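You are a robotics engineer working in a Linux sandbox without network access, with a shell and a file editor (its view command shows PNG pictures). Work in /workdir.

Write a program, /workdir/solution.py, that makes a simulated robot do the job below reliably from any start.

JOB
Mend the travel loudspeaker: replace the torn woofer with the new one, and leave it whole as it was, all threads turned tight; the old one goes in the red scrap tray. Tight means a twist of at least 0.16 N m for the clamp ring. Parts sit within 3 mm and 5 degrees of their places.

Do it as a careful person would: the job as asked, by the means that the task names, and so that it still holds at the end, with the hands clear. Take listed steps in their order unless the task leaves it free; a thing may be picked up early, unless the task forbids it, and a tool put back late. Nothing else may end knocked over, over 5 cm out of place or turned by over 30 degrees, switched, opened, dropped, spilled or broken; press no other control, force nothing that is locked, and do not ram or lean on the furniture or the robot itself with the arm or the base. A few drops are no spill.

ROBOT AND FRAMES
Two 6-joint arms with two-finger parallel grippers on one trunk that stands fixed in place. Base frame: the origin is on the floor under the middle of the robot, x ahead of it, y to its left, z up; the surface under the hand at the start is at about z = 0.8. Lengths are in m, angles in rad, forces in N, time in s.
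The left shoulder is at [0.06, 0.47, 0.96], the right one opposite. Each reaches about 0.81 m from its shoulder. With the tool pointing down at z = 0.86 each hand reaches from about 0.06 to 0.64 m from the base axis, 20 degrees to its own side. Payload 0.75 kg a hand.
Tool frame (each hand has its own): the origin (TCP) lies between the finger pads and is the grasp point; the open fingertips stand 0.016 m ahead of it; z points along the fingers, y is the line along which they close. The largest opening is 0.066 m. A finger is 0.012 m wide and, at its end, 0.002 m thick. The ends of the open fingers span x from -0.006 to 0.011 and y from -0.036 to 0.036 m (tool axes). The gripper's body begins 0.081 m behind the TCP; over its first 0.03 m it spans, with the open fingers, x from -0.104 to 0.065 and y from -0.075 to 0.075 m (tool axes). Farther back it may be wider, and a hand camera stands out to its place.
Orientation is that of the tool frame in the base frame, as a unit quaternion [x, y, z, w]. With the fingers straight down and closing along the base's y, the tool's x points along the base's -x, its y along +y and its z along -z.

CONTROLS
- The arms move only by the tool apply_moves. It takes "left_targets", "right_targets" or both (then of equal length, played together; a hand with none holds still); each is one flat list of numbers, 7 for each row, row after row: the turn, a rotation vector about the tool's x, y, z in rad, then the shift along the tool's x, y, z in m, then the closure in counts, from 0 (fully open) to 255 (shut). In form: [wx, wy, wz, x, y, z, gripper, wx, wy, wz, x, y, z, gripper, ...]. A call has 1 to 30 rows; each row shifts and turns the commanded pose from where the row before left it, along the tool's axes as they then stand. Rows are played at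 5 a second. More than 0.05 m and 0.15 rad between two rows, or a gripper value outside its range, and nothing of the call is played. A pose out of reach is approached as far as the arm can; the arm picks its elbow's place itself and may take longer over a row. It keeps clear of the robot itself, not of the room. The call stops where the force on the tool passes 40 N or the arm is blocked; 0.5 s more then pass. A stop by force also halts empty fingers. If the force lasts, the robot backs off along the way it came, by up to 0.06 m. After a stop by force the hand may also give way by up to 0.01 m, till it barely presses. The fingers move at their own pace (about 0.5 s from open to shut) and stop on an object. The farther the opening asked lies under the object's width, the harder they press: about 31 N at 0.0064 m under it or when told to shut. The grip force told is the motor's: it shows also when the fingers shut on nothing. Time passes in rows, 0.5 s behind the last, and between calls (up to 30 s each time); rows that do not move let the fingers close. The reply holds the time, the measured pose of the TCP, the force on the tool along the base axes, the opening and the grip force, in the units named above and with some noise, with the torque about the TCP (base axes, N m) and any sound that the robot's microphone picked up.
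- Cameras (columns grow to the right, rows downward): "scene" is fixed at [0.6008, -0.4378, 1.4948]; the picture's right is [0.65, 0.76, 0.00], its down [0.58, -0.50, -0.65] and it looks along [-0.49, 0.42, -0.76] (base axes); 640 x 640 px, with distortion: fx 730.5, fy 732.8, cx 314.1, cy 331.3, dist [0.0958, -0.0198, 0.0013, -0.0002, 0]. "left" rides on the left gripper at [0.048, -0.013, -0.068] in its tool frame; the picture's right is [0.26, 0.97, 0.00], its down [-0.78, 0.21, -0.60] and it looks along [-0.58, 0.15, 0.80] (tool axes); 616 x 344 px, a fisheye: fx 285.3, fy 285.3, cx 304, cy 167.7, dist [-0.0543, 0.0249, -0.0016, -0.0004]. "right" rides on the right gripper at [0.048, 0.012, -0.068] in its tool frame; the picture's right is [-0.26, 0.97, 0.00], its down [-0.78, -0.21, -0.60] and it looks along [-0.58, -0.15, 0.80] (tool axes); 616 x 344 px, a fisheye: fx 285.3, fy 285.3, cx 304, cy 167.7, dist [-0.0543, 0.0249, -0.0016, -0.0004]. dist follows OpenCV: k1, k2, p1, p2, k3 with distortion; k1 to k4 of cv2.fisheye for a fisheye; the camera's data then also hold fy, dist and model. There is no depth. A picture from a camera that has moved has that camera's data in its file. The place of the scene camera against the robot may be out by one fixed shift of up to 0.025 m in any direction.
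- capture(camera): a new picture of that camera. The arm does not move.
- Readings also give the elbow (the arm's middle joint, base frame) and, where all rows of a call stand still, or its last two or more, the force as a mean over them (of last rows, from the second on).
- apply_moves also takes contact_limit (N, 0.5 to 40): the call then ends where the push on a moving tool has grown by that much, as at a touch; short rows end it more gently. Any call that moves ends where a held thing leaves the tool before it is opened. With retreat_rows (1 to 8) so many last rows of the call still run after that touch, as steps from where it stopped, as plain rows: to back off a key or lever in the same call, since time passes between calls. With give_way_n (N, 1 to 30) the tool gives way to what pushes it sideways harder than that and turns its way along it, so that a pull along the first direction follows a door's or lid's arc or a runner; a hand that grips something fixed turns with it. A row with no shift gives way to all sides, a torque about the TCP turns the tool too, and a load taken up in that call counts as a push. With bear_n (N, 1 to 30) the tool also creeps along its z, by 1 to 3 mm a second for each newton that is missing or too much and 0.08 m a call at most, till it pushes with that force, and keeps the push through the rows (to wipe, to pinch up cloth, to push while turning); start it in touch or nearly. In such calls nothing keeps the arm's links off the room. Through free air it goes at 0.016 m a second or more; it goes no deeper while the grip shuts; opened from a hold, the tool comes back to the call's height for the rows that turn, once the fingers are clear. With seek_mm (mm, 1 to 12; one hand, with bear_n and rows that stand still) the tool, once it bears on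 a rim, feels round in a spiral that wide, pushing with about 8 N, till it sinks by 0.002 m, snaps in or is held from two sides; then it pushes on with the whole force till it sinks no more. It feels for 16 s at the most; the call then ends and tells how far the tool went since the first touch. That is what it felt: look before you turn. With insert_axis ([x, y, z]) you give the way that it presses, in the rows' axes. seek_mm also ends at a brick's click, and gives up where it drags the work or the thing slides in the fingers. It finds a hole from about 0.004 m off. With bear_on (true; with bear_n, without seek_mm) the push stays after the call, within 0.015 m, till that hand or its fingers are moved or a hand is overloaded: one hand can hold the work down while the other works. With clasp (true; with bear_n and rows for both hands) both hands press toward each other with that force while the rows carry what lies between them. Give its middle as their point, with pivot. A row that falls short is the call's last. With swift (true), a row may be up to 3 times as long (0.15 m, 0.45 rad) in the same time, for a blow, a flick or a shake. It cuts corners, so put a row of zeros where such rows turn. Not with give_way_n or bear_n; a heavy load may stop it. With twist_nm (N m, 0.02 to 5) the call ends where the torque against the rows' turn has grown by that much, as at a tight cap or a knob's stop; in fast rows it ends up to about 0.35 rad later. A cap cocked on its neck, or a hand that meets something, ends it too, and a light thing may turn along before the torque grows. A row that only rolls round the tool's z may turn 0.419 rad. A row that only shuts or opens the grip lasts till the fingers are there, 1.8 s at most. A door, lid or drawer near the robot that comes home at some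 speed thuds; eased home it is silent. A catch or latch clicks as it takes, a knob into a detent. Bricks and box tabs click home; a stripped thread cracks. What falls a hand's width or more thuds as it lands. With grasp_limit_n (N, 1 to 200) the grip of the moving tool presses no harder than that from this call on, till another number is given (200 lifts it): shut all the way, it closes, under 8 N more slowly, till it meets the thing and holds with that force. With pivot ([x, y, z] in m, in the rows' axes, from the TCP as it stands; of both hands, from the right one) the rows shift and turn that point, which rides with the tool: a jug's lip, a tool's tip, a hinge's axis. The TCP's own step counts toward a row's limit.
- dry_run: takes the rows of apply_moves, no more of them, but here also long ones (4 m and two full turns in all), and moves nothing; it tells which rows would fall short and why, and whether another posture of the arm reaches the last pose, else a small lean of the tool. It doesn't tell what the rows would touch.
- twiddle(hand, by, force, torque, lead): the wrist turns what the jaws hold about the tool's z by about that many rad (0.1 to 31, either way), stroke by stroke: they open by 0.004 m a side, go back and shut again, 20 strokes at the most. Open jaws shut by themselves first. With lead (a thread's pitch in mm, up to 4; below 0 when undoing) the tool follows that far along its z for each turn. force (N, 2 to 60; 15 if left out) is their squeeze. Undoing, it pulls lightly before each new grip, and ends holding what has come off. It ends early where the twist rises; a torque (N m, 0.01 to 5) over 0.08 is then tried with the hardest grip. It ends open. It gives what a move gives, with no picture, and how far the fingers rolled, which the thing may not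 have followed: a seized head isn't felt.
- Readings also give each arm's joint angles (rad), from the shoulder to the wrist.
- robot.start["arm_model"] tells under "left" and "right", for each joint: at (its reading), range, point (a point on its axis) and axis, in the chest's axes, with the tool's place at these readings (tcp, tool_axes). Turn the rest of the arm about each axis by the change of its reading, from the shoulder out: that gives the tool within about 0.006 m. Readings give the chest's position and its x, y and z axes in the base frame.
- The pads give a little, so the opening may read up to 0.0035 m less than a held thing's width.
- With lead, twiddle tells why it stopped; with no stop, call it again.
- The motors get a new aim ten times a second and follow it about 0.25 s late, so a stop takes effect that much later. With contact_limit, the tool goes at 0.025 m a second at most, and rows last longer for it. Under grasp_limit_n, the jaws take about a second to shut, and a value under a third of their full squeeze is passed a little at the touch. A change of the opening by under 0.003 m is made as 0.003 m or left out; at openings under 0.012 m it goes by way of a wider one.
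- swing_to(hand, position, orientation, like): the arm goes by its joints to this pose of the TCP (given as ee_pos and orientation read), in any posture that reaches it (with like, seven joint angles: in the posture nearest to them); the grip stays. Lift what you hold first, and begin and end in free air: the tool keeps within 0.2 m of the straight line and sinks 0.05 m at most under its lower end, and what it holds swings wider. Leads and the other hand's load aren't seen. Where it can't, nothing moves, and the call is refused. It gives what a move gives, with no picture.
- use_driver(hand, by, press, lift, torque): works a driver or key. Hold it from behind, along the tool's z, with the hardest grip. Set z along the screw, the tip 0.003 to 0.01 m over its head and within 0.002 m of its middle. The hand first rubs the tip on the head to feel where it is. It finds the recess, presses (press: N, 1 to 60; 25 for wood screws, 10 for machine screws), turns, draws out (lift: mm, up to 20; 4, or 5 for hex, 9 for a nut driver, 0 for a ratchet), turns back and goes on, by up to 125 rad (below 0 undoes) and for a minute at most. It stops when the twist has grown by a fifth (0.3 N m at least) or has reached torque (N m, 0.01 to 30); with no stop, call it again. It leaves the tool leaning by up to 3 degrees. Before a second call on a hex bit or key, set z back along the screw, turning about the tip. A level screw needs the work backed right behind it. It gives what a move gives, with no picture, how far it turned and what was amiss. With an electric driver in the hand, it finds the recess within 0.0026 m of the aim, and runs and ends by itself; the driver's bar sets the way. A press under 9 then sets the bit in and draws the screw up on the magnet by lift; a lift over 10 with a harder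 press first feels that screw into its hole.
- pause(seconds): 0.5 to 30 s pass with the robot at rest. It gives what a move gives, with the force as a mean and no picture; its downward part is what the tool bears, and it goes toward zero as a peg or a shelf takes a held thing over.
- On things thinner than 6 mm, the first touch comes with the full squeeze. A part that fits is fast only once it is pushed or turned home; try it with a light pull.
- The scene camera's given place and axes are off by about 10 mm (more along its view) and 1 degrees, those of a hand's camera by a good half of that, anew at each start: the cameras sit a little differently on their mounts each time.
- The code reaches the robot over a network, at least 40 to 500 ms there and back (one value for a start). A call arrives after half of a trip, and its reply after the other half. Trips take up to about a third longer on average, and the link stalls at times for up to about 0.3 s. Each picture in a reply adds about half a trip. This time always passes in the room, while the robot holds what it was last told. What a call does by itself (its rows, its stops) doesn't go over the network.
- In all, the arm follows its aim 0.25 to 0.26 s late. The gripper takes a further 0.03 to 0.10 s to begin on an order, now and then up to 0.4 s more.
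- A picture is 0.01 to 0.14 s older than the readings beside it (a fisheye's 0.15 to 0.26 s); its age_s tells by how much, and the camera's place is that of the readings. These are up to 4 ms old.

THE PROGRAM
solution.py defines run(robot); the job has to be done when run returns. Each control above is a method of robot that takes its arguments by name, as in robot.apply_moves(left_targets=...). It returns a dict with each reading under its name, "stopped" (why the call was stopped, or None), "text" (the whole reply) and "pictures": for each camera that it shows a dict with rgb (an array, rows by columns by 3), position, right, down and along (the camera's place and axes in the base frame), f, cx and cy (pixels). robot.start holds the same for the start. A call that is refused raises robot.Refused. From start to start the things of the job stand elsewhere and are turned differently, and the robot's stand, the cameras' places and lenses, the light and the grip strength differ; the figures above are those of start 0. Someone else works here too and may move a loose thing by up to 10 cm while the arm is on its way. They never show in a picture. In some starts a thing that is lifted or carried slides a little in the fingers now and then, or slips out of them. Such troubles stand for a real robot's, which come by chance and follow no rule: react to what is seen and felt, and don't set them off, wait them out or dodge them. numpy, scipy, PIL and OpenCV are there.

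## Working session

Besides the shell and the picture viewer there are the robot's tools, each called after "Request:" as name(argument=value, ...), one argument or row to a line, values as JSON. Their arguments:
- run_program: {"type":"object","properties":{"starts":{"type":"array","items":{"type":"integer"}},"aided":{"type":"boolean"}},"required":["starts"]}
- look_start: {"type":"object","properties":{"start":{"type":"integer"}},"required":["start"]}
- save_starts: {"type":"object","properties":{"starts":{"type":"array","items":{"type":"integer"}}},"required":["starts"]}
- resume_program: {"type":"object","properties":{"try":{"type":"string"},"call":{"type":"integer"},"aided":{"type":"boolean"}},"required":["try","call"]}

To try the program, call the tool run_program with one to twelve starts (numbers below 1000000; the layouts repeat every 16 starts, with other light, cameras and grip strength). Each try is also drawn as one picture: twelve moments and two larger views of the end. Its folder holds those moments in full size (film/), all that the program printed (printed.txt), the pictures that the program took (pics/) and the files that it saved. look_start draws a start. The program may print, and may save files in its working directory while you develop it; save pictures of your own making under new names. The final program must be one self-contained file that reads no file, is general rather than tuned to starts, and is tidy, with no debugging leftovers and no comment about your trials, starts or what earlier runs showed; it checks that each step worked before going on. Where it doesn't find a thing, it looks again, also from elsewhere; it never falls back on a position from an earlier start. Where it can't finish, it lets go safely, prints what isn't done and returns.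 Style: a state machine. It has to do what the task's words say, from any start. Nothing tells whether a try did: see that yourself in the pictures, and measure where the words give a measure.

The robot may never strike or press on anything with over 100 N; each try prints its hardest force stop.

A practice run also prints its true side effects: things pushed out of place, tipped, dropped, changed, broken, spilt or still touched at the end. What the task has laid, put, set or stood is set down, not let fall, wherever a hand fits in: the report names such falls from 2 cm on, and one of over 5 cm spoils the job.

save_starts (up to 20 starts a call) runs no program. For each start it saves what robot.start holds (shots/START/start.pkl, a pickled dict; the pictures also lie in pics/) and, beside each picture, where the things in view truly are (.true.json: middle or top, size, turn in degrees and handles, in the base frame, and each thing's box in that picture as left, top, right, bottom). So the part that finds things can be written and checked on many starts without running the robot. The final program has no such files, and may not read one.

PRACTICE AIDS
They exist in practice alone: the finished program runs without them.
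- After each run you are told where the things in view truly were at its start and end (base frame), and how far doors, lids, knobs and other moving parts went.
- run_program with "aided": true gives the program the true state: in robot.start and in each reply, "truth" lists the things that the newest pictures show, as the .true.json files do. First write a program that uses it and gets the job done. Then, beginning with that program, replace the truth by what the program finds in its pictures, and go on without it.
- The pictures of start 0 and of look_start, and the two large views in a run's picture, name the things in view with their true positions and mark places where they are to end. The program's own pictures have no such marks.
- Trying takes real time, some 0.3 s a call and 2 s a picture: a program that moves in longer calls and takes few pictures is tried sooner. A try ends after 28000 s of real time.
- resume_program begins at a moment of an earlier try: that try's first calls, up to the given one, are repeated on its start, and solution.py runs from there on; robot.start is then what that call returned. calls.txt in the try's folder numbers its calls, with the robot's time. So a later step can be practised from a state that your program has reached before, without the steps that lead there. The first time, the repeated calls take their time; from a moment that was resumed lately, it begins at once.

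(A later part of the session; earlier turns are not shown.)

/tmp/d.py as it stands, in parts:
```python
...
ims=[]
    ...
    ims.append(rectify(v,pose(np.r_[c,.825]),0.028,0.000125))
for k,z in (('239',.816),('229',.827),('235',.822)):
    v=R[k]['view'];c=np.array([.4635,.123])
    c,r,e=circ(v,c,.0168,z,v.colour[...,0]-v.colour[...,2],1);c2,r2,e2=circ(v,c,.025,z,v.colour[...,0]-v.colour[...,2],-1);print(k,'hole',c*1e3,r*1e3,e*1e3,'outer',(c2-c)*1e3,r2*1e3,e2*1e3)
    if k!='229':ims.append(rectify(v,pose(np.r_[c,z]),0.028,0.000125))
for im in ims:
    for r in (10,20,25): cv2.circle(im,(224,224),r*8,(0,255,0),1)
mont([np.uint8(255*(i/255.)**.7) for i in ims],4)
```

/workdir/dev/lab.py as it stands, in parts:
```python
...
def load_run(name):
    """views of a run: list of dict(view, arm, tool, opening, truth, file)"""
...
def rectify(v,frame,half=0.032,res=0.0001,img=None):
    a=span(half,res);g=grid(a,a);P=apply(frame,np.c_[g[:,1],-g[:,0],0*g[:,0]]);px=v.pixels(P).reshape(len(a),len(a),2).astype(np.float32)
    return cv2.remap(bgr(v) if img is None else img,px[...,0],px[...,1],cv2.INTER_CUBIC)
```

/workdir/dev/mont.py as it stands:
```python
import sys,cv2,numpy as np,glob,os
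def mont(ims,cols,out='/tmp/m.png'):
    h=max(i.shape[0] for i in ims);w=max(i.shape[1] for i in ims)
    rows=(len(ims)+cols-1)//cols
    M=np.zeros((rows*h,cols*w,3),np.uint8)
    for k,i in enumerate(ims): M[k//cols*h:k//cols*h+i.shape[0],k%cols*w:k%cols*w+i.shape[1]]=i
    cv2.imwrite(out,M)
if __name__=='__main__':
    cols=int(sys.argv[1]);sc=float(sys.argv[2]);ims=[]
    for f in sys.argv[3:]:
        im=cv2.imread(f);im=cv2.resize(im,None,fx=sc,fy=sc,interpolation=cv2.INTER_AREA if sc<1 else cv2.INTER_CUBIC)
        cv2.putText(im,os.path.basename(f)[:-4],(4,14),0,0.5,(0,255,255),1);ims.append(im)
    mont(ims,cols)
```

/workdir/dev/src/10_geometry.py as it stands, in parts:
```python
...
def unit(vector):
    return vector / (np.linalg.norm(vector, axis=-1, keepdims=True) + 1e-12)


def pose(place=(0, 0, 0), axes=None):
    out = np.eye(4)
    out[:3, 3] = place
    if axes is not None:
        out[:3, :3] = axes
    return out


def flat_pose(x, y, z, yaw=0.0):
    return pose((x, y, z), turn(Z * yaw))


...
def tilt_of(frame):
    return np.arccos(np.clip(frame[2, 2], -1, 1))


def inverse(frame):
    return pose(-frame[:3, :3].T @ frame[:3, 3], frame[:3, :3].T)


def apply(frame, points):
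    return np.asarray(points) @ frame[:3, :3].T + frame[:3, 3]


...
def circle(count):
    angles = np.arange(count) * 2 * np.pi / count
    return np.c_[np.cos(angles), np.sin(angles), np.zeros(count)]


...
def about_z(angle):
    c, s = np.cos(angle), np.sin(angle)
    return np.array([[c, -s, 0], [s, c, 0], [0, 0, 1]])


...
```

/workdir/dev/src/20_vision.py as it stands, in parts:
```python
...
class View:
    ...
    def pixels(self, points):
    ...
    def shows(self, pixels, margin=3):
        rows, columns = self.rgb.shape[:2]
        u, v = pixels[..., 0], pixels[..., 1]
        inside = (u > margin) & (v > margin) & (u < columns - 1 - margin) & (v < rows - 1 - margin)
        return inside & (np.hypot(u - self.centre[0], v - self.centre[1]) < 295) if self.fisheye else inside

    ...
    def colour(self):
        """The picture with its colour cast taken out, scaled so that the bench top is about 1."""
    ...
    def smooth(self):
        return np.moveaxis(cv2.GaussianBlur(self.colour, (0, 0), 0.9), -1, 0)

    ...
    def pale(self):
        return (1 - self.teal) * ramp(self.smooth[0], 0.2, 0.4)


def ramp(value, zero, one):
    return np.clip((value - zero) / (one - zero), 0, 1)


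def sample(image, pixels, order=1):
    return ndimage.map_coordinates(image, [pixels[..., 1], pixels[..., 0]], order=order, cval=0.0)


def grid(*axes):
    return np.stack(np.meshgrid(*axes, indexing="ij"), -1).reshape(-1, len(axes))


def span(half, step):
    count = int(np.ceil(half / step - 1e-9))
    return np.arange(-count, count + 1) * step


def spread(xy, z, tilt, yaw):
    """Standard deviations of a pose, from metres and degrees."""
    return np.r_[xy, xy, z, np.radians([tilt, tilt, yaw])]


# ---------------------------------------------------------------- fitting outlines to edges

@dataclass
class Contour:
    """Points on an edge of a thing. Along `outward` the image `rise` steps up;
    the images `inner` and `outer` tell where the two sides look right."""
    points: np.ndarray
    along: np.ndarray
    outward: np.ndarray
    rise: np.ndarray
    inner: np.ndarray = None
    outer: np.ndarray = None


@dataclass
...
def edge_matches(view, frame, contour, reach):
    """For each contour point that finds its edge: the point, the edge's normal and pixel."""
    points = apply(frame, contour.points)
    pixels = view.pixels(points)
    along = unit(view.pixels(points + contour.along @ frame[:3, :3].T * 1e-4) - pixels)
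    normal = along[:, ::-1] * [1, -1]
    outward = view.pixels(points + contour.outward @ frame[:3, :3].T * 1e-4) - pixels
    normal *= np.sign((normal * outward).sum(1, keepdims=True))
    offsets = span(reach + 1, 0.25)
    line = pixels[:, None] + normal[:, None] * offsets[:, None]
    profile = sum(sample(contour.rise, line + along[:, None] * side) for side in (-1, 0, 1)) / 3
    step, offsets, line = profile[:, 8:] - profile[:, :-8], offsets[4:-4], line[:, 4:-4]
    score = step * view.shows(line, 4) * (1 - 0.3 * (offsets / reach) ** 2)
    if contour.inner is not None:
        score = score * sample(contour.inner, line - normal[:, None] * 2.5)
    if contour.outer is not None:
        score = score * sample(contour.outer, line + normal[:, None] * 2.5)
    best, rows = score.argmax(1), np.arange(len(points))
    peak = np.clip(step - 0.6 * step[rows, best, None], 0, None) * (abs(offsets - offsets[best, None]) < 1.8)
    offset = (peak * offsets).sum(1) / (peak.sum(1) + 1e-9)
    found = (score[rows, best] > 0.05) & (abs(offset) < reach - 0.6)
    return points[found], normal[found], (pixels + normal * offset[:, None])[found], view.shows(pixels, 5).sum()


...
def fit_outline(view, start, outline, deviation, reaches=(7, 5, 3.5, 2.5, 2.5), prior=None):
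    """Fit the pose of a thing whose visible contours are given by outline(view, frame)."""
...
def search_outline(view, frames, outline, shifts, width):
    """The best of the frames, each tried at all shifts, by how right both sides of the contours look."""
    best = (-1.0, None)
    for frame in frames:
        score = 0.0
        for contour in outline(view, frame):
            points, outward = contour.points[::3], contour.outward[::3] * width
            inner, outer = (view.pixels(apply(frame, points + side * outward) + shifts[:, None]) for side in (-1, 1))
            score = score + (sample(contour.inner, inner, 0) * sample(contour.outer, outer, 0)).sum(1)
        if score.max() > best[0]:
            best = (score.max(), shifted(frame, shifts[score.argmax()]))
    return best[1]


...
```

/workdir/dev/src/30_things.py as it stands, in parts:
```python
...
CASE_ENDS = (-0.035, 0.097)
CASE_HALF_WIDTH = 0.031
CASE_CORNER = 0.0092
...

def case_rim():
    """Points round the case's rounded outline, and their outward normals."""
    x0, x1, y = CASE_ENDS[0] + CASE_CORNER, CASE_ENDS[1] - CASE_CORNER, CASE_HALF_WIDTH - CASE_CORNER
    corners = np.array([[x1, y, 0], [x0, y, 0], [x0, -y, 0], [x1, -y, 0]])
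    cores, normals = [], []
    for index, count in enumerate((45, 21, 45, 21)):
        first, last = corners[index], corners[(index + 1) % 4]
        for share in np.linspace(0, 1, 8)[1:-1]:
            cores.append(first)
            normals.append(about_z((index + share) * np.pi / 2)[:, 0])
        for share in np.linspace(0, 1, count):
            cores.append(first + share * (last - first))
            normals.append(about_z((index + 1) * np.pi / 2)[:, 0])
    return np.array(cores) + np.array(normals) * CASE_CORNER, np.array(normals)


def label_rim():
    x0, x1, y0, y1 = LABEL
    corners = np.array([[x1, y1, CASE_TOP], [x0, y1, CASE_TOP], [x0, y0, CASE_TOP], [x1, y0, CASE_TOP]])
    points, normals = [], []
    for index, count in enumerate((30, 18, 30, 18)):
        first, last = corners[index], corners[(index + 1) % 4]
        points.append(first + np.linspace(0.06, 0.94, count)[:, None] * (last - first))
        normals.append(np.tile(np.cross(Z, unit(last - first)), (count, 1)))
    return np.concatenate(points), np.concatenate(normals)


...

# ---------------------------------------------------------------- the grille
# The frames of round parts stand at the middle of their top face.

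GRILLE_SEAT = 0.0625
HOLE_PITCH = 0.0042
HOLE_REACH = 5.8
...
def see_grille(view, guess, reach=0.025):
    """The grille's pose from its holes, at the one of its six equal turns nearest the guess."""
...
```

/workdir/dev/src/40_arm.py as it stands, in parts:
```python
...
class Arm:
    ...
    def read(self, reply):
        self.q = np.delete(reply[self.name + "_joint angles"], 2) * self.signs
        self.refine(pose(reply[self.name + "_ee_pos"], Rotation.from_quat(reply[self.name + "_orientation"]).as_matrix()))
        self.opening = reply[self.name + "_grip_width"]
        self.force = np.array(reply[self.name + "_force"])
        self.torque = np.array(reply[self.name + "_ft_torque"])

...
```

View /tmp/m.png

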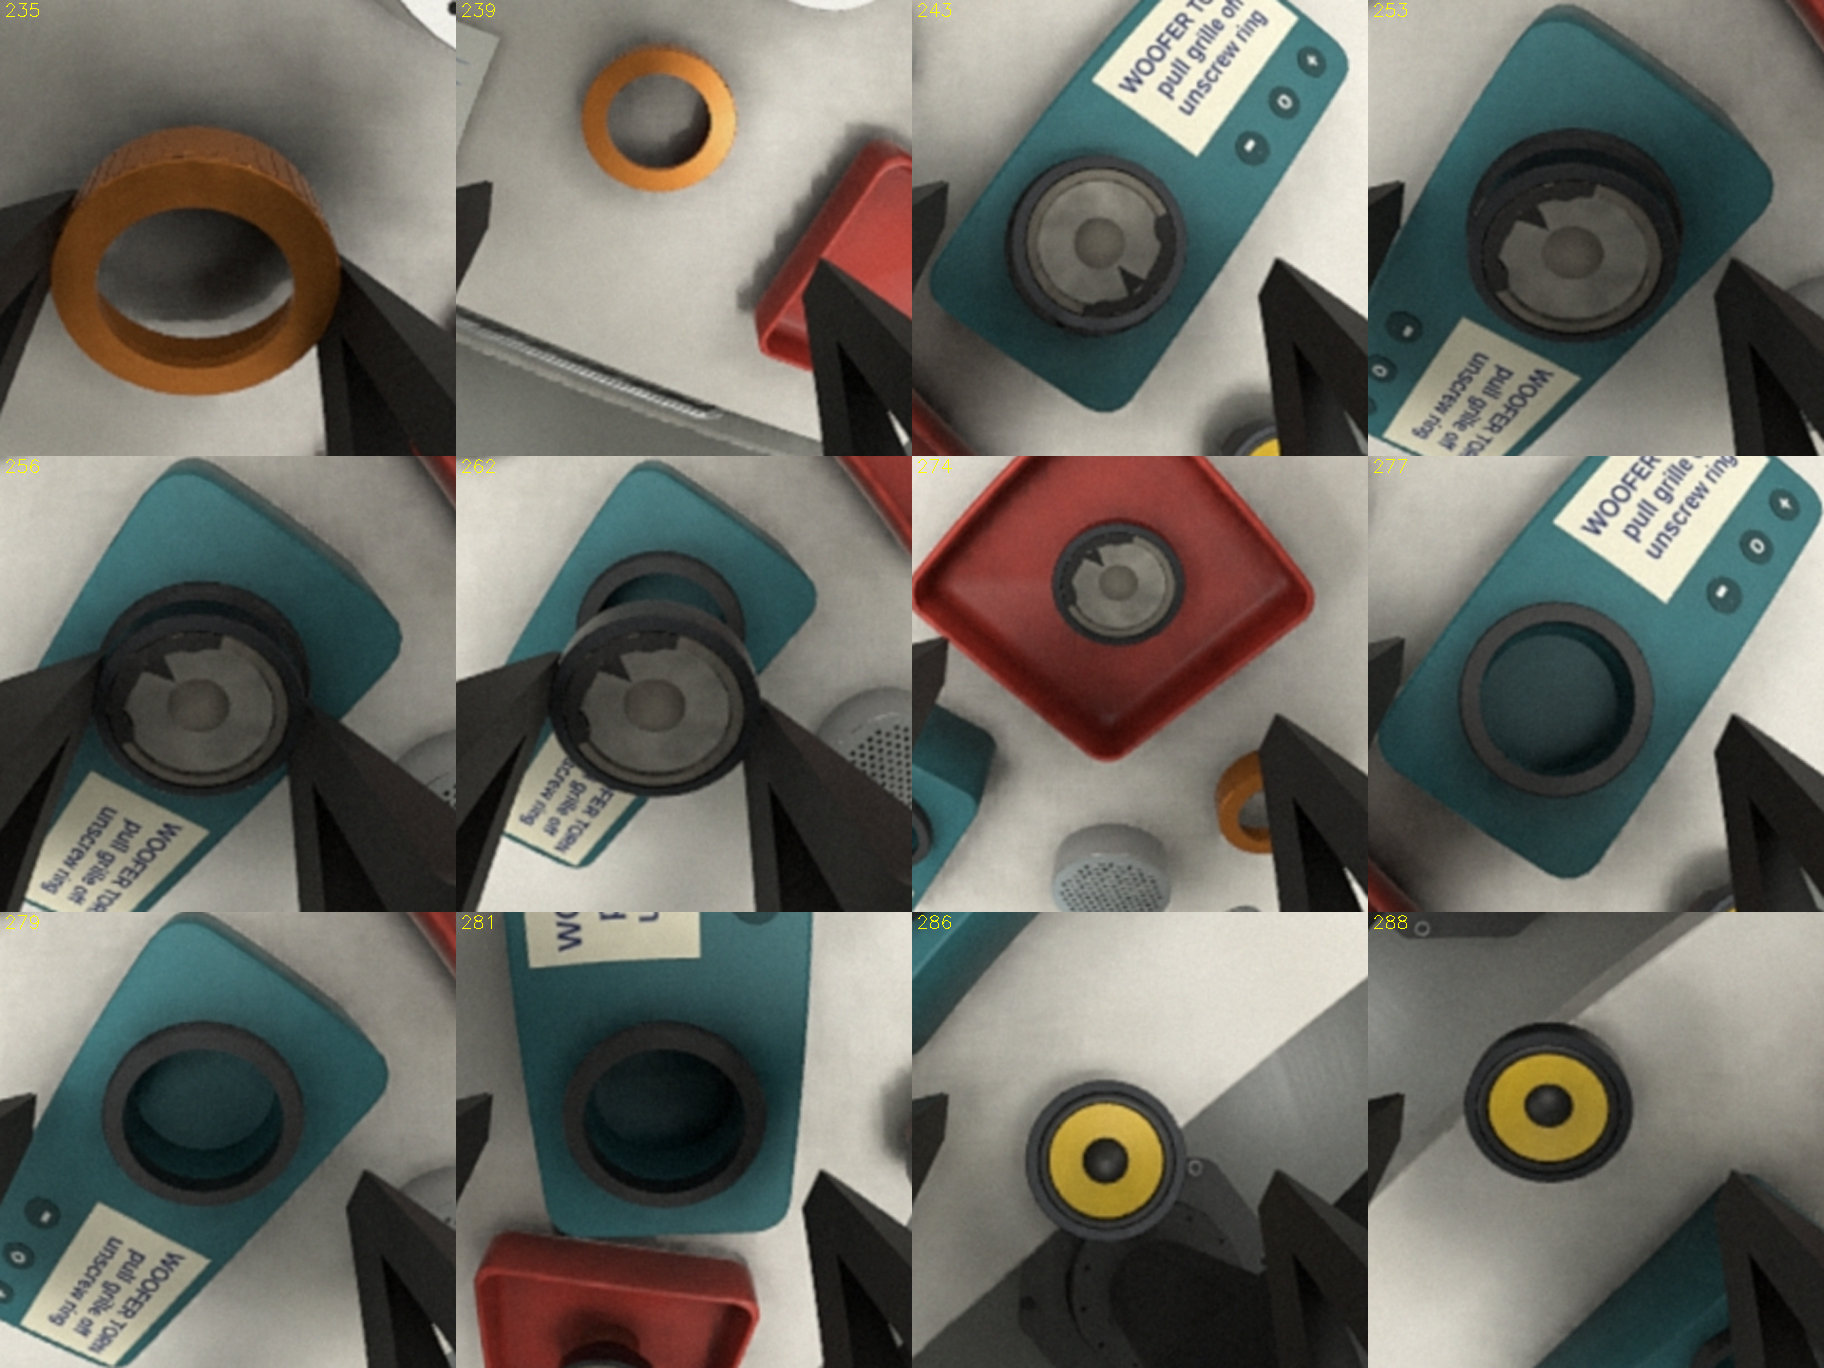

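```bash
cd /workdir; sed -i "s/('229',.827)/('232',.827)/; s/k!='229'/k!='232'/" /tmp/d.py; python3 - <<'E'
s=open('/tmp/d.py').read()
s=s.replace("mont([np","""R2=load_run('011')+load_run('012')+load_run('009')
W=np.array([.2465,.0165,.8]);best=[]
for r in R2:
    v=r['view'];e=v.frame[:3,3]-W;px=v.pixels(W+Z*.012)
    if v.shows(px,25): best.append((np.arctan2(np.hypot(*e[:2]),e[2]),r))
best.sort(key=lambda b:-b[0]);n=0
for sl,r in best:
    v=r['view'];e=unit(v.frame[:3,3]-W-Z*.012);xx=unit(np.cross(Z,e));F=pose(W+Z*.012,np.c_[xx,np.cross(e,xx),e])
    im=rectify(v,F,0.028,0.000125)
    if (im[...,2].astype(int)-im[...,0]>60).mean()<0.08: continue
    print(r['file'],np.degrees(sl));ims.append(im);n+=1
    if n==4:break
mont([np""")
open('/tmp/d.py','w').write(s)
E
python3 /tmp/d.py | tail -8
```

```text
288 0.825 cone [253.94  16.37] 13.09 0.88 cap [-1.53  0.03] 7.3 [-44.63  41.13 113.56]
239 hole [465.75 121.33] 17.06352084928565 0.11229408893091082 outer [-0.18 -0.04] 25.55326807209682 0.10150106357259675
232 hole [463.9 122.7] 17.461410564418273 0.09888795962053502 outer [ 0.15 -0.34] 25.50337694969935 0.08331754910761754
235 hole [463.93 123.29] 17.44742779396271 0.0841537896482934 outer [-0.06 -0.12] 25.634346479170993 0.12915977877709275
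119_left 48.56413138341399
127_left 48.313433358663396
121_left 48.24290017394163
148_left 47.47998434230644
```

View /tmp/m.png

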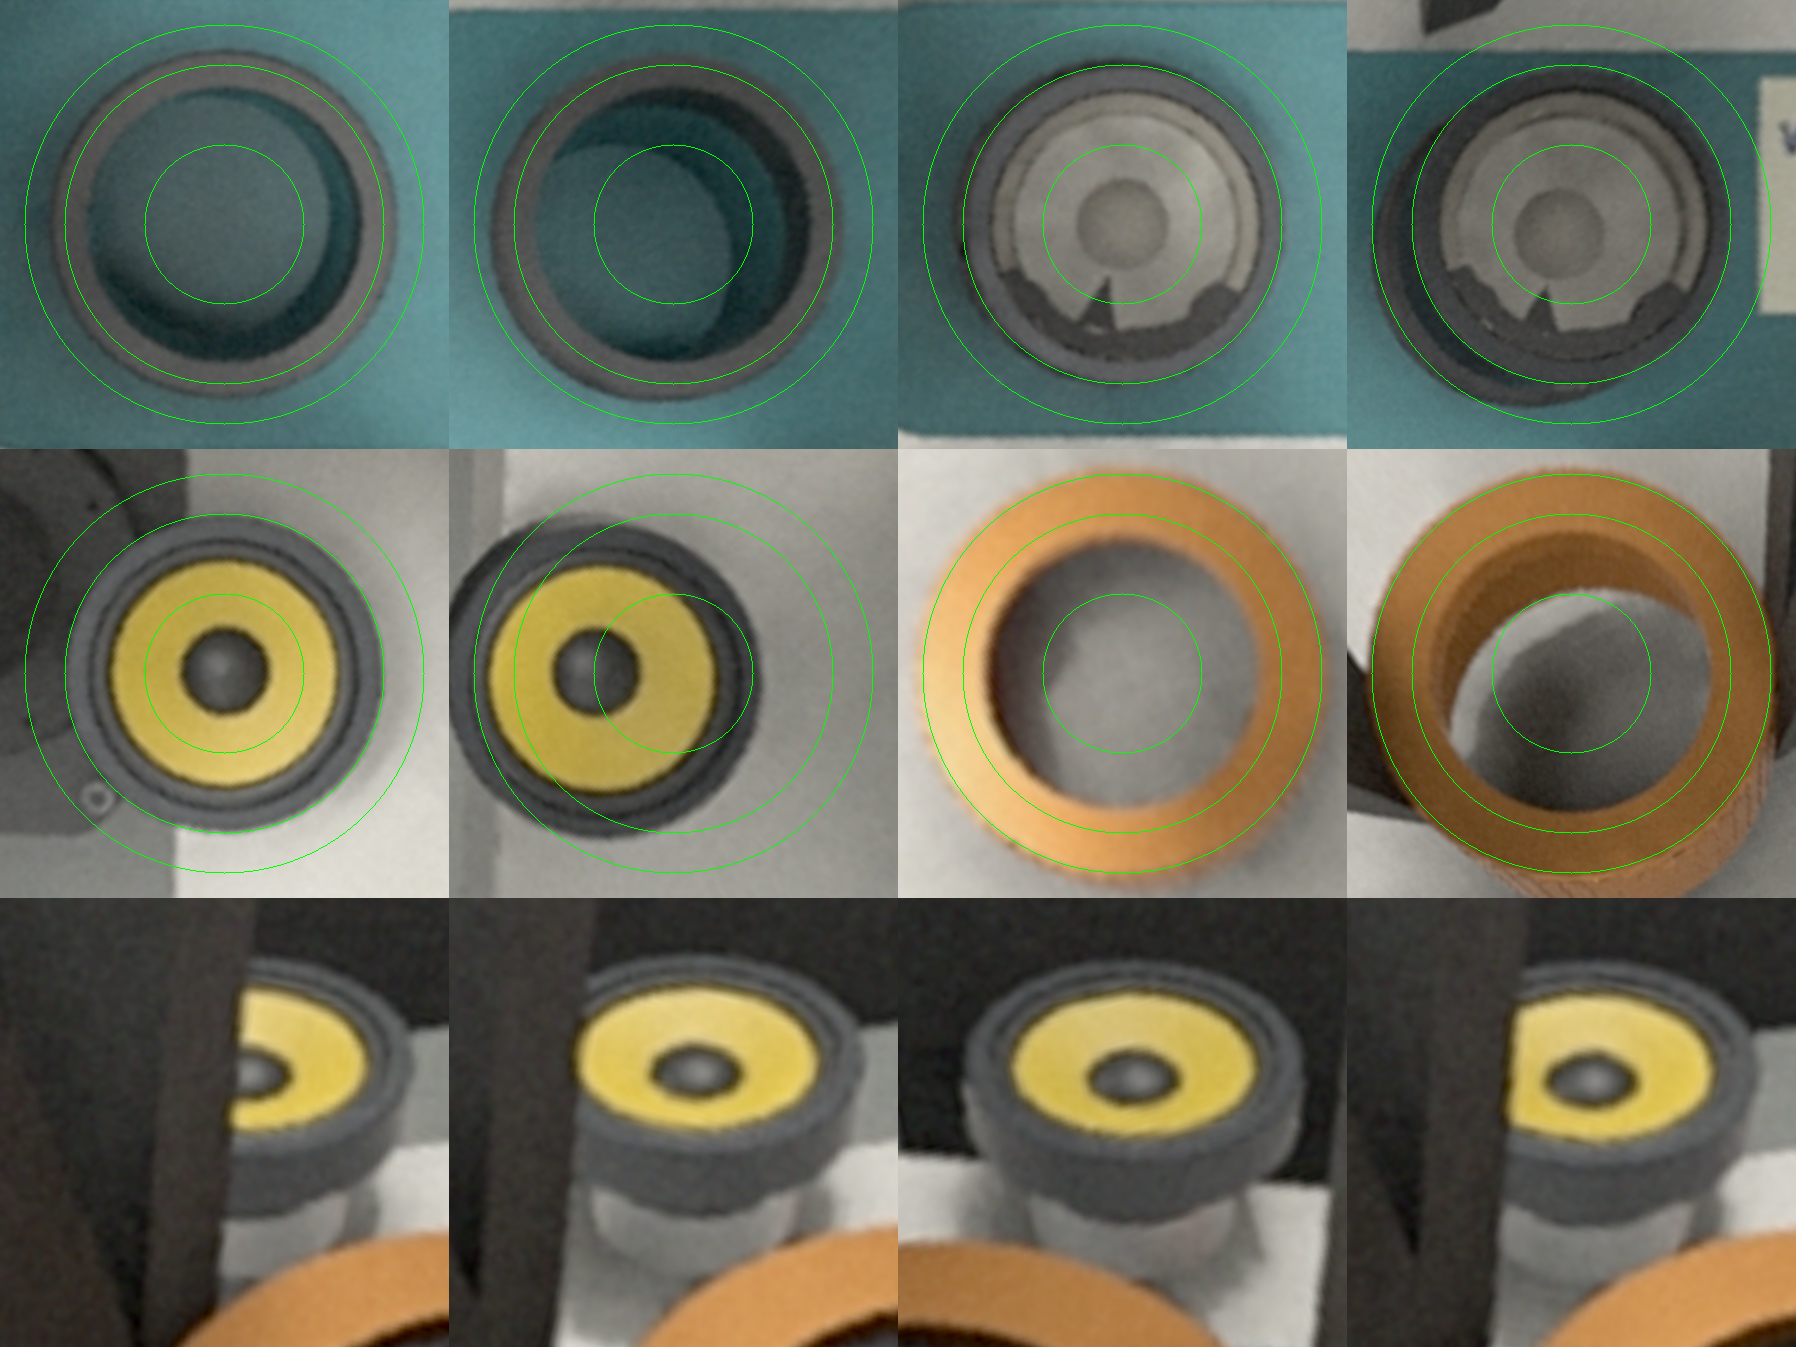

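```bash
cd /workdir
cat > /tmp/o.py <<'E'
exec(open('dev/lab.py').read())
ims=[]
xs=np.arange(.1,.75,.002);ys=np.arange(-.45,.45,.002);G=grid(xs,ys);P=np.c_[G,np.full(len(G),.8)]
for n in ('005_start13','005_start15','009'):
    R=load_run(n)[:6];best=np.zeros((len(P),3))
    for r in R:
        v=r['view'];px=v.pixels(P);ok=v.shows(px)&(np.linalg.norm(P-v.frame[:3,3],axis=1)<.5)
        c=np.stack([sample(ch,px) for ch in v.smooth],1)*ok[:,None]
        m=c.min(1)>best.min(1);best[m]=c[m]
    im=best.reshape(len(xs),len(ys),3)[::-1,::-1]
    a=np.uint8(np.clip(im[...,::-1]*220,0,255)).copy();ims.append(a)
    g=im.min(2);b=np.uint8(np.dstack([g>.6,g>.7,g>.8])*255);ims.append(b)
mont([ims[i] for i in (0,2,4,1,3,5)],3)
E
python3 /tmp/o.py
```

```text
Traceback (most recent call last):
  File "/tmp/o.py", line 5, in <module>
    R=load_run(n)[:6];best=np.zeros((len(P),3))
      ~~~~~~~~^^^
  File "<string>", line 19, in load_run
ValueError: too many values to unpack (expected 2)
```

View /tmp/m.png

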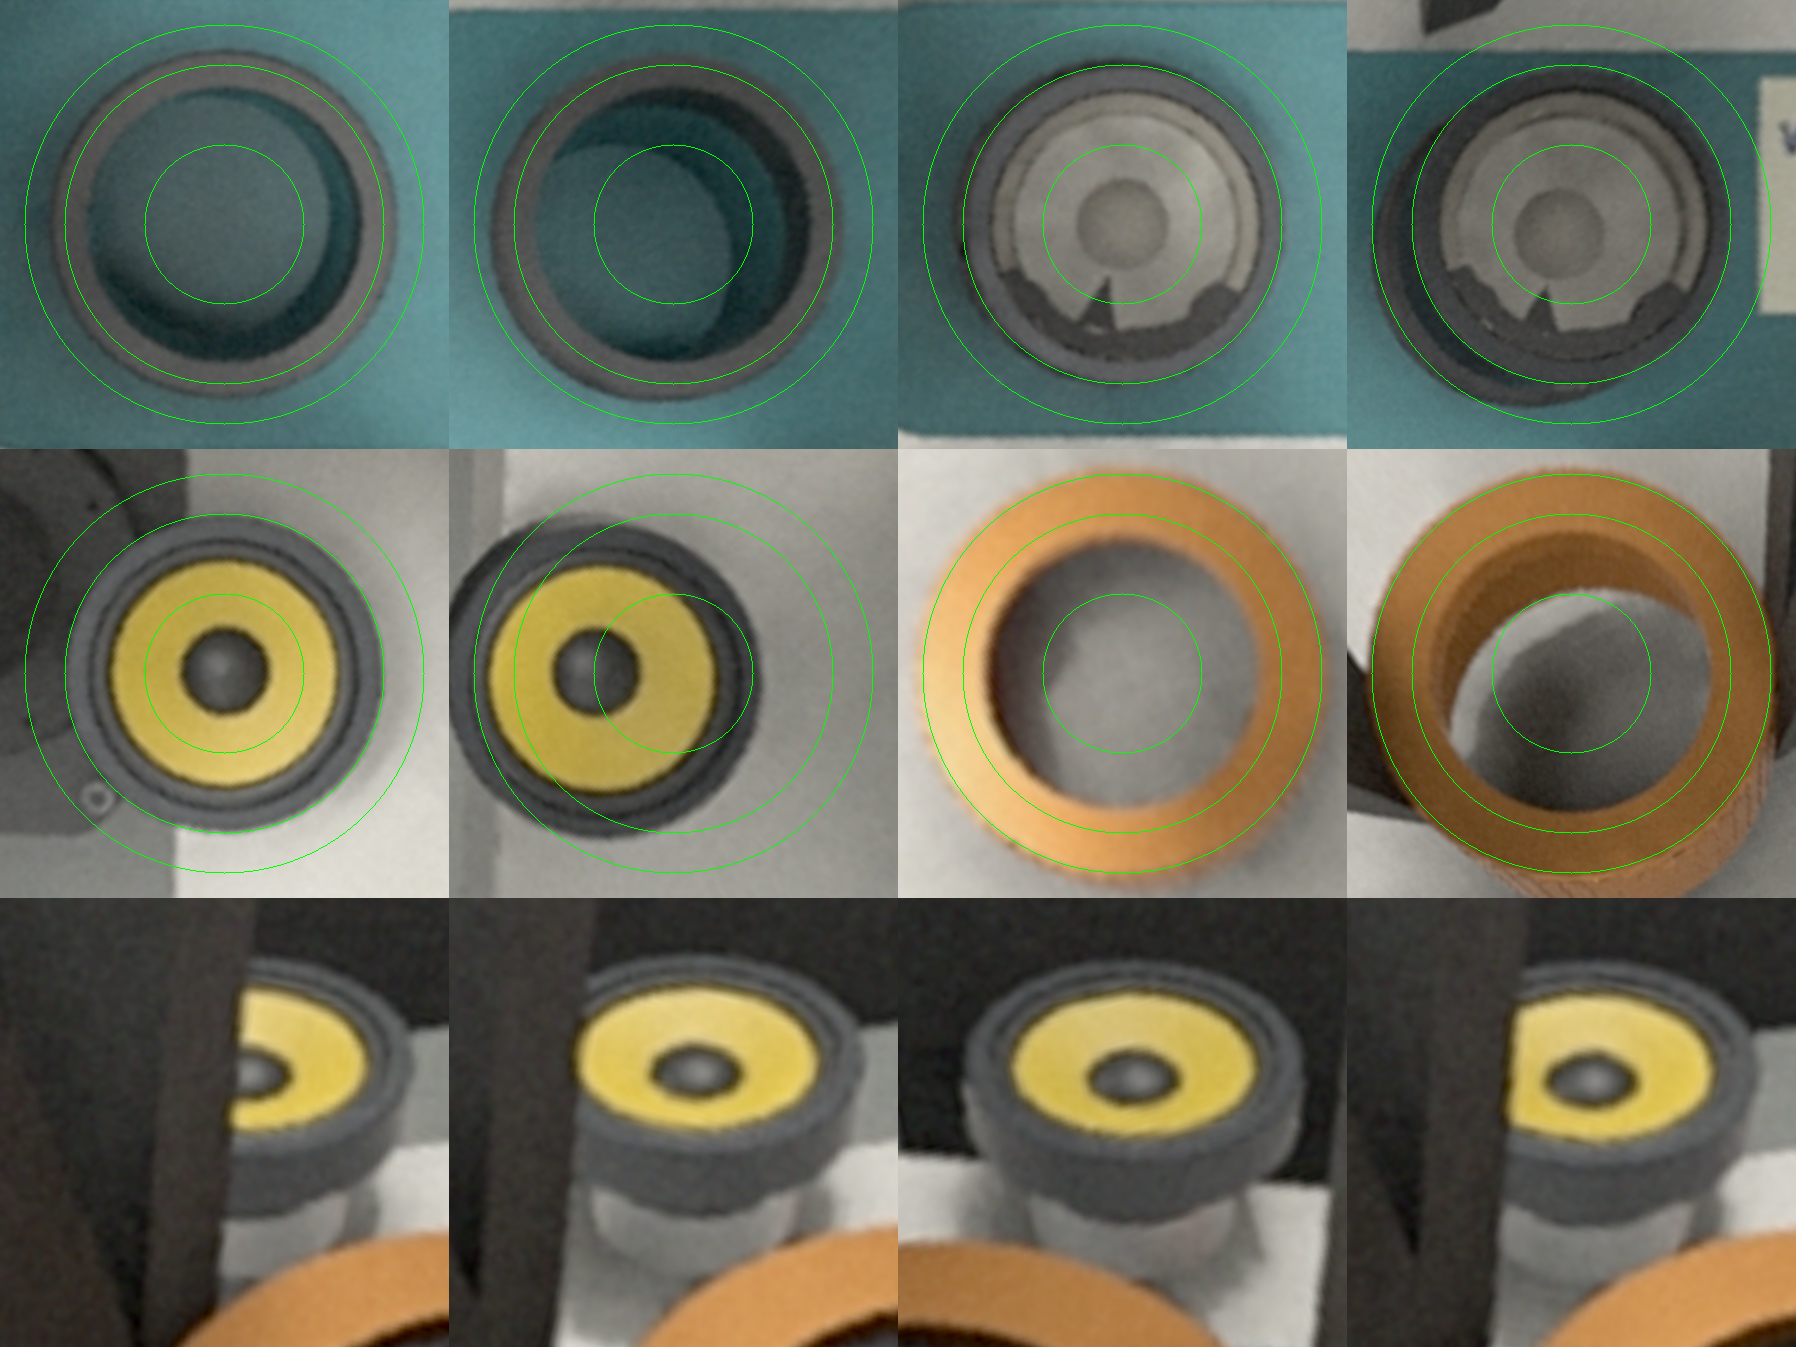

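```bash
cd /workdir; python3 - <<'E'
p='dev/src/20_vision.py'
s=open(p).read()
s=s.replace('''        return (1 - self.teal) * ramp(self.smooth[0], 0.2, 0.4)
''','''        return (1 - self.teal) * ramp(self.smooth[0], 0.2, 0.4)

    def warm(self, low, high):
        """Where the hue lies between low and high, on a scale from red (0) to yellow (1)."""
        r, g, b = self.smooth
        hue = (g - b) / np.maximum(r - b, 0.02)
        return ramp((r - b) / (r + 0.06), 0.2, 0.36) * ramp(hue, low - 0.05, low + 0.05) * ramp(hue, high + 0.05, high - 0.05)

    @cached_property
    def red(self):
        return self.warm(-0.3, 0.2)

    @cached_property
    def orange(self):
        return self.warm(0.25, 0.69)

    @cached_property
    def yellow(self):
        return self.warm(0.66, 1.1)

    @cached_property
    def neutral(self):
        return ramp(np.ptp(self.smooth, axis=0) / (self.smooth.max(0) + 0.08), 0.26, 0.16)

    @cached_property
    def warmth(self):
        return self.colour[..., 0] - self.colour[..., 2]

    @cached_property
    def shade(self):
        """Brightness on a scale on which an edge is as steep in shadow as in light."""
        return 0.4 * np.log(self.grey + 0.04)
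''')
s=s.replace('''    inner: np.ndarray = None
    outer: np.ndarray = None
''','''    inner: np.ndarray
    outer: np.ndarray
    contrast: float = 0.0       # the step that a search asks for, where the two sides alone don't tell
''')
s=s.replace('''    if contour.inner is not None:
        score = score * sample(contour.inner, line - normal[:, None] * 2.5)
    if contour.outer is not None:
        score = score * sample(contour.outer, line + normal[:, None] * 2.5)
''','''    score *= sample(contour.inner, line - normal[:, None] * 2.5) * sample(contour.outer, line + normal[:, None] * 2.5)
''')
s=s.replace('''            score = score + (sample(contour.inner, inner, 0) * sample(contour.outer, outer, 0)).sum(1)
''','''            right = sample(contour.inner, inner, 0) * sample(contour.outer, outer, 0)
            if contour.contrast:
                right *= ramp(sample(contour.rise, outer, 0) - sample(contour.rise, inner, 0), 0, contour.contrast)
            score = score + right.sum(1)
''')
open(p,'w').write(s)

p='dev/src/30_things.py'
s=open(p).read()
a=s.index("def case_rim():"); b=s.index("def label_rim():")
s=s[:a]+'''def rounded_rim(x0, x1, half_width, corner):
    """Points round a rectangle with rounded corners, and their outward normals."""
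    x0, x1, y = x0 + corner, x1 - corner, half_width - corner
    corners = np.array([[x1, y, 0], [x0, y, 0], [x0, -y, 0], [x1, -y, 0]])
    cores, normals = [], []
    for index in range(4):
        first, last = corners[index], corners[(index + 1) % 4]
        for share in np.linspace(0, 1, 8)[1:-1]:
            cores.append(first)
            normals.append(about_z((index + share) * np.pi / 2)[:, 0])
        for share in np.linspace(0, 1, int(np.linalg.norm(last - first) / 0.0024)):
            cores.append(first + share * (last - first))
            normals.append(about_z((index + 1) * np.pi / 2)[:, 0])
    return np.array(cores) + np.array(normals) * corner, np.array(normals)


'''+s[b:]
s=s.replace("case_rim()","rounded_rim(*CASE_ENDS, CASE_HALF_WIDTH, CASE_CORNER)")
s=s.replace('''# ---------------------------------------------------------------- the grille
# The frames of round parts stand at the middle of their top face.

GRILLE_SEAT = 0.0625
''','''# ---------------------------------------------------------------- the loose parts
# Their frames stand at the middle of their top face.

@dataclass(frozen=True)
class Part:
    name: str
    radius: float
    height: float
    seat: float = 0.0       # the height of its top over the bench, when it is in its place
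    grip: float = 0.0       # how far below its top the fingertips take it


GRILLE = Part("grille", 0.029, 0.0205, 0.0625, 0.0165)
RING = Part("clamp ring", 0.0255, 0.016, 0.059, 0.012)
TORN = Part("torn woofer", 0.02, 0.025, 0.056, 0.0055)
NEW = Part("new woofer", 0.02, 0.025, 0.056, 0.0065)
TRAY = Part("scrap tray", 0.05, 0.024)
NECK = Part("neck", 0.022, 0.006, 0.048)
TRAY_FLOOR = 0.004
THREAD_LENGTH = 0.005
THREAD_PITCH = 0.0015
ROUND = circle(72)


def facing(view, frame, points, normals):
    """Which points of an upright wall face the camera."""
    return ((apply(inverse(frame), view.frame[:3, 3]) - points) * normals).sum(1) > 0


def wall_outline(view, frame, rim, normals, depth, *images):
    """A wall's silhouette: its top edge on the far side, its foot on the near side."""
    points = rim - Z * depth * facing(view, frame, rim, normals)[:, None]
    return Contour(points, np.cross(Z, normals), normals, *images)


def circle_outline(radius, depth, *images, normals=ROUND):
    return Contour(normals * radius - Z * depth, np.cross(Z, normals), normals, *images)


def ring_outline(view, frame):
    contours = [wall_outline(view, frame, ROUND * RING.radius, ROUND, RING.height, -view.warmth, view.orange, 1 - view.orange)]
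    near = facing(view, frame, ROUND * 0.0172, ROUND)
    if near.any():
        contours.append(circle_outline(0.0172, 0.0, view.warmth, 1 - view.orange, view.orange, normals=ROUND[near]))
    return contours


def new_outline(view, frame):
    return [circle_outline(0.014, 0.0015, -view.warmth, view.yellow, 1 - view.yellow)]


def torn_outline(view, frame):
    anything = np.ones_like(view.grey)
    return [circle_outline(0.0165, 0.0005, -view.shade, view.neutral, view.neutral, 0.15),
            wall_outline(view, frame, ROUND * TORN.radius, ROUND, 0.008, view.shade, view.neutral, anything, 0.15)]


def tray_outline(view, frame):
    rim, normals = rounded_rim(-TRAY.radius, TRAY.radius, TRAY.radius, 0.008)
    return [wall_outline(view, frame, rim, normals, TRAY.height - 0.002, -view.warmth, view.red, 1 - view.red)]


OUTLINES = {RING: ring_outline, NEW: new_outline, TORN: torn_outline, TRAY: tray_outline}


def see_part(view, part, guess, reach, height=0.001, tilt=1.0):
    """The part within `reach` of the guess, at about its height (m) and tilt (degrees); or None."""
    if part is GRILLE:
        return see_grille(view, guess, reach)
    outline, start = OUTLINES[part], guess
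    turns, fine = (span(np.pi / 4, 0.13), 0.003) if part is TRAY else ([0.0], 0.0015)
    for wide, step, width in ((reach, 2.4 * fine, 1.4 * fine), (min(reach, 0.006), 0.8 * fine, fine)):
        shifts = grid(span(wide, step), span(wide, step), span(2 * height, 0.005) if height > 0.002 else [0.0])
        shifts = shifts[view.shows(view.pixels(start[:3, 3] + shifts), -20)]
        if not len(shifts):
            return None
        start = search_outline(view, [start @ flat_pose(0, 0, 0, yaw) for yaw in turns], outline, shifts, width)
        turns = np.array(turns)[abs(np.array(turns)) < 0.01]
    seen = fit_outline(view, start, outline, spread(0.01, height, tilt, 10), prior=pose([*start[:2, 3], guess[2, 3]], start[:3, :3]))
    return seen if seen and seen.support >= 36 and seen.share > 0.55 else None


# ---------------------------------------------------------------- the grille's holes

''')
open(p,'w').write(s)
E
sed -i 's/GRILLE_SEAT/GRILLE.seat/g' dev/src/50_cell.py
cat > /tmp/t.py <<'E'
exec(open('dev/lab.py').read())
N={'grille':(GRILLE,'round grille'),'ring':(RING,'clamp ring'),'torn':(TORN,'torn woofer'),'new':(NEW,'new woofer'),'tray':(TRAY,'scrap tray')}
R=load_run('013')+load_run('012')[::3]
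off=np.array([-.001,-.0045,0])
for key,(part,name) in N.items():
    print(key)
    for r in R:
        T=r['truth'].get(name)
        if not T: continue
        c=np.array(T['centre'])+off+Z*part.height/2;v=r['view']
        if not v.shows(v.pixels(c),15) or np.linalg.norm(c-v.frame[:3,3])>.25: continue
        t=time.time();s=see_part(v,part,pose(c+[.02,-.015,0]),.05,.002,3);t=time.time()-t
        print(' ',r['file'][:3],'None' if s is None else f"{s.support} {s.share:.2f} {np.round((s.frame[:3,3]-c)*1e3,1)} t{np.degrees(tilt_of(s.frame)):.1f}",end=';')
    print(round(t,2))
E
python3 /tmp/t.py
```

```text
grille
  243 120 0.99 [ 1.5 -2.2  1.2] t0.3;  245 None;  250 None;  253 None;  256 None;  258 None;  260 None;  262 None;  267 None;  269 None;  277 108 0.89 [ 1.  -1.7  0.8] t0.3;  279 None;  281 103 0.85 [ 1.2 -2.5 -0.3] t0.3;  187 None;  194 121 1.00 [ 2.3 -2.4  0. ] t0.2;  214 119 0.98 [ 1.4 -3.6  0.9] t0.6;  221 None;  228 121 1.00 [ 1.8 -2.8 -0.1] t0.2;0.03
ring
  232 86 0.85 [ 2.9 -0.6 -0.7] t0.6;  235 89 0.88 [ 2.8 -0.9 -0.7] t1.0;  239 80 0.82 [ 3.6 -2.1 -0.4] t4.1;  243 86 0.82 [ 5.4 -1.1 -1.8] t1.5;  245 106 1.00 [ 5.4 -3.  -2.3] t1.2;  250 104 0.98 [ 5.7 -2.9 -2.5] t1.0;  253 93 0.88 [ 7.2 -2.2 -3. ] t0.9;  256 82 0.77 [ 7.1 -2.3 -2.9] t1.0;  258 100 0.95 [ 6.7 -2.5 -3. ] t0.9;  260 103 0.97 [ 5.6 -3.  -2.2] t1.0;  262 106 1.00 [ 5.2 -3.  -2.3] t1.0;  265 None;  267 None;  269 None;  274 None;  277 87 0.82 [ 4.8 -0.6 -1.8] t1.5;  279 103 0.97 [ 6.2 -3.  -3. ] t1.0;  281 None;  106 89 0.88 [ 0.5  0.4 -0.5] t0.2;  169 70 0.69 [ 1.   0.2 -0.5] t0.2;  187 97 0.96 [ 0.8 -0.9 -1. ] t0.5;  194 98 0.97 [ 1.1  0.6 -0.7] t0.3;  214 94 0.93 [ 0.6 -0.7 -0.1] t0.8;  221 85 0.84 [ 1.6  0.1 -0.9] t0.6;  228 75 0.74 [ 0.8 -0.4 -0.3] t0.6;0.04
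torn
  239 None;  243 None;  245 105 0.73 [-0.2 -0.9  0.4] t1.2;  250 88 0.61 [-0.4 -0.9 -0.7] t1.2;  253 85 0.59 [-0.  -0.6 -0.2] t1.2;  256 None;  258 None;  260 None;  262 None;  265 None;  267 None;  269 None;  274 122 0.85 [ 2.8 -0.8  0.5] t2.4;  277 None;  281 None;  286 None;  288 None;  106 None;  169 None;  187 None;  194 None;  214 None;  221 None;  228 None;0.06
new
  243 40 0.56 [1.  4.  0.5] t1.6;  265 72 1.00 [-1.4  4.2  1.3] t0.2;  267 50 0.69 [-1.9  1.1 -0.1] t0.3;  269 46 0.64 [-1.3  1.7  0.6] t0.3;  274 72 1.00 [-0.7  2.6  1.1] t0.3;  277 None;  281 72 1.00 [0.1 3.1 0.8] t0.1;  286 72 1.00 [-0.8  2.2  0.7] t0.6;  288 72 1.00 [-2.   1.1  1.8] t0.4;  106 72 1.00 [1.7 3.6 1.8] t0.1;  169 72 1.00 [0.6 4.7 0.8] t0.4;  194 48 0.67 [0.8 3.2 0.3] t0.7;  214 None;  221 72 1.00 [2.2 2.5 1.1] t0.1;  228 57 0.79 [0.9 2.9 1.1] t1.1;0.02
tray
  232 None;  235 None;  239 117 0.71 [ 1.   3.1 -3. ] t0.3;  243 None;  265 84 0.62 [ 1.3 -0.2 -1.5] t1.6;  267 101 0.72 [ 1.9 -1.  -0.8] t0.7;  269 96 0.68 [ 2.2 -1.2 -0.5] t0.8;  274 126 0.93 [ 2.6 -1.2 -0.2] t0.3;  277 None;  281 146 0.89 [ 3.4  2.1 -0.9] t0.5;  286 None;  288 106 0.77 [ 6.3  1.  -3.6] t1.4;  106 None;  169 None;  194 None;  221 None;  228 None;0.06
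```

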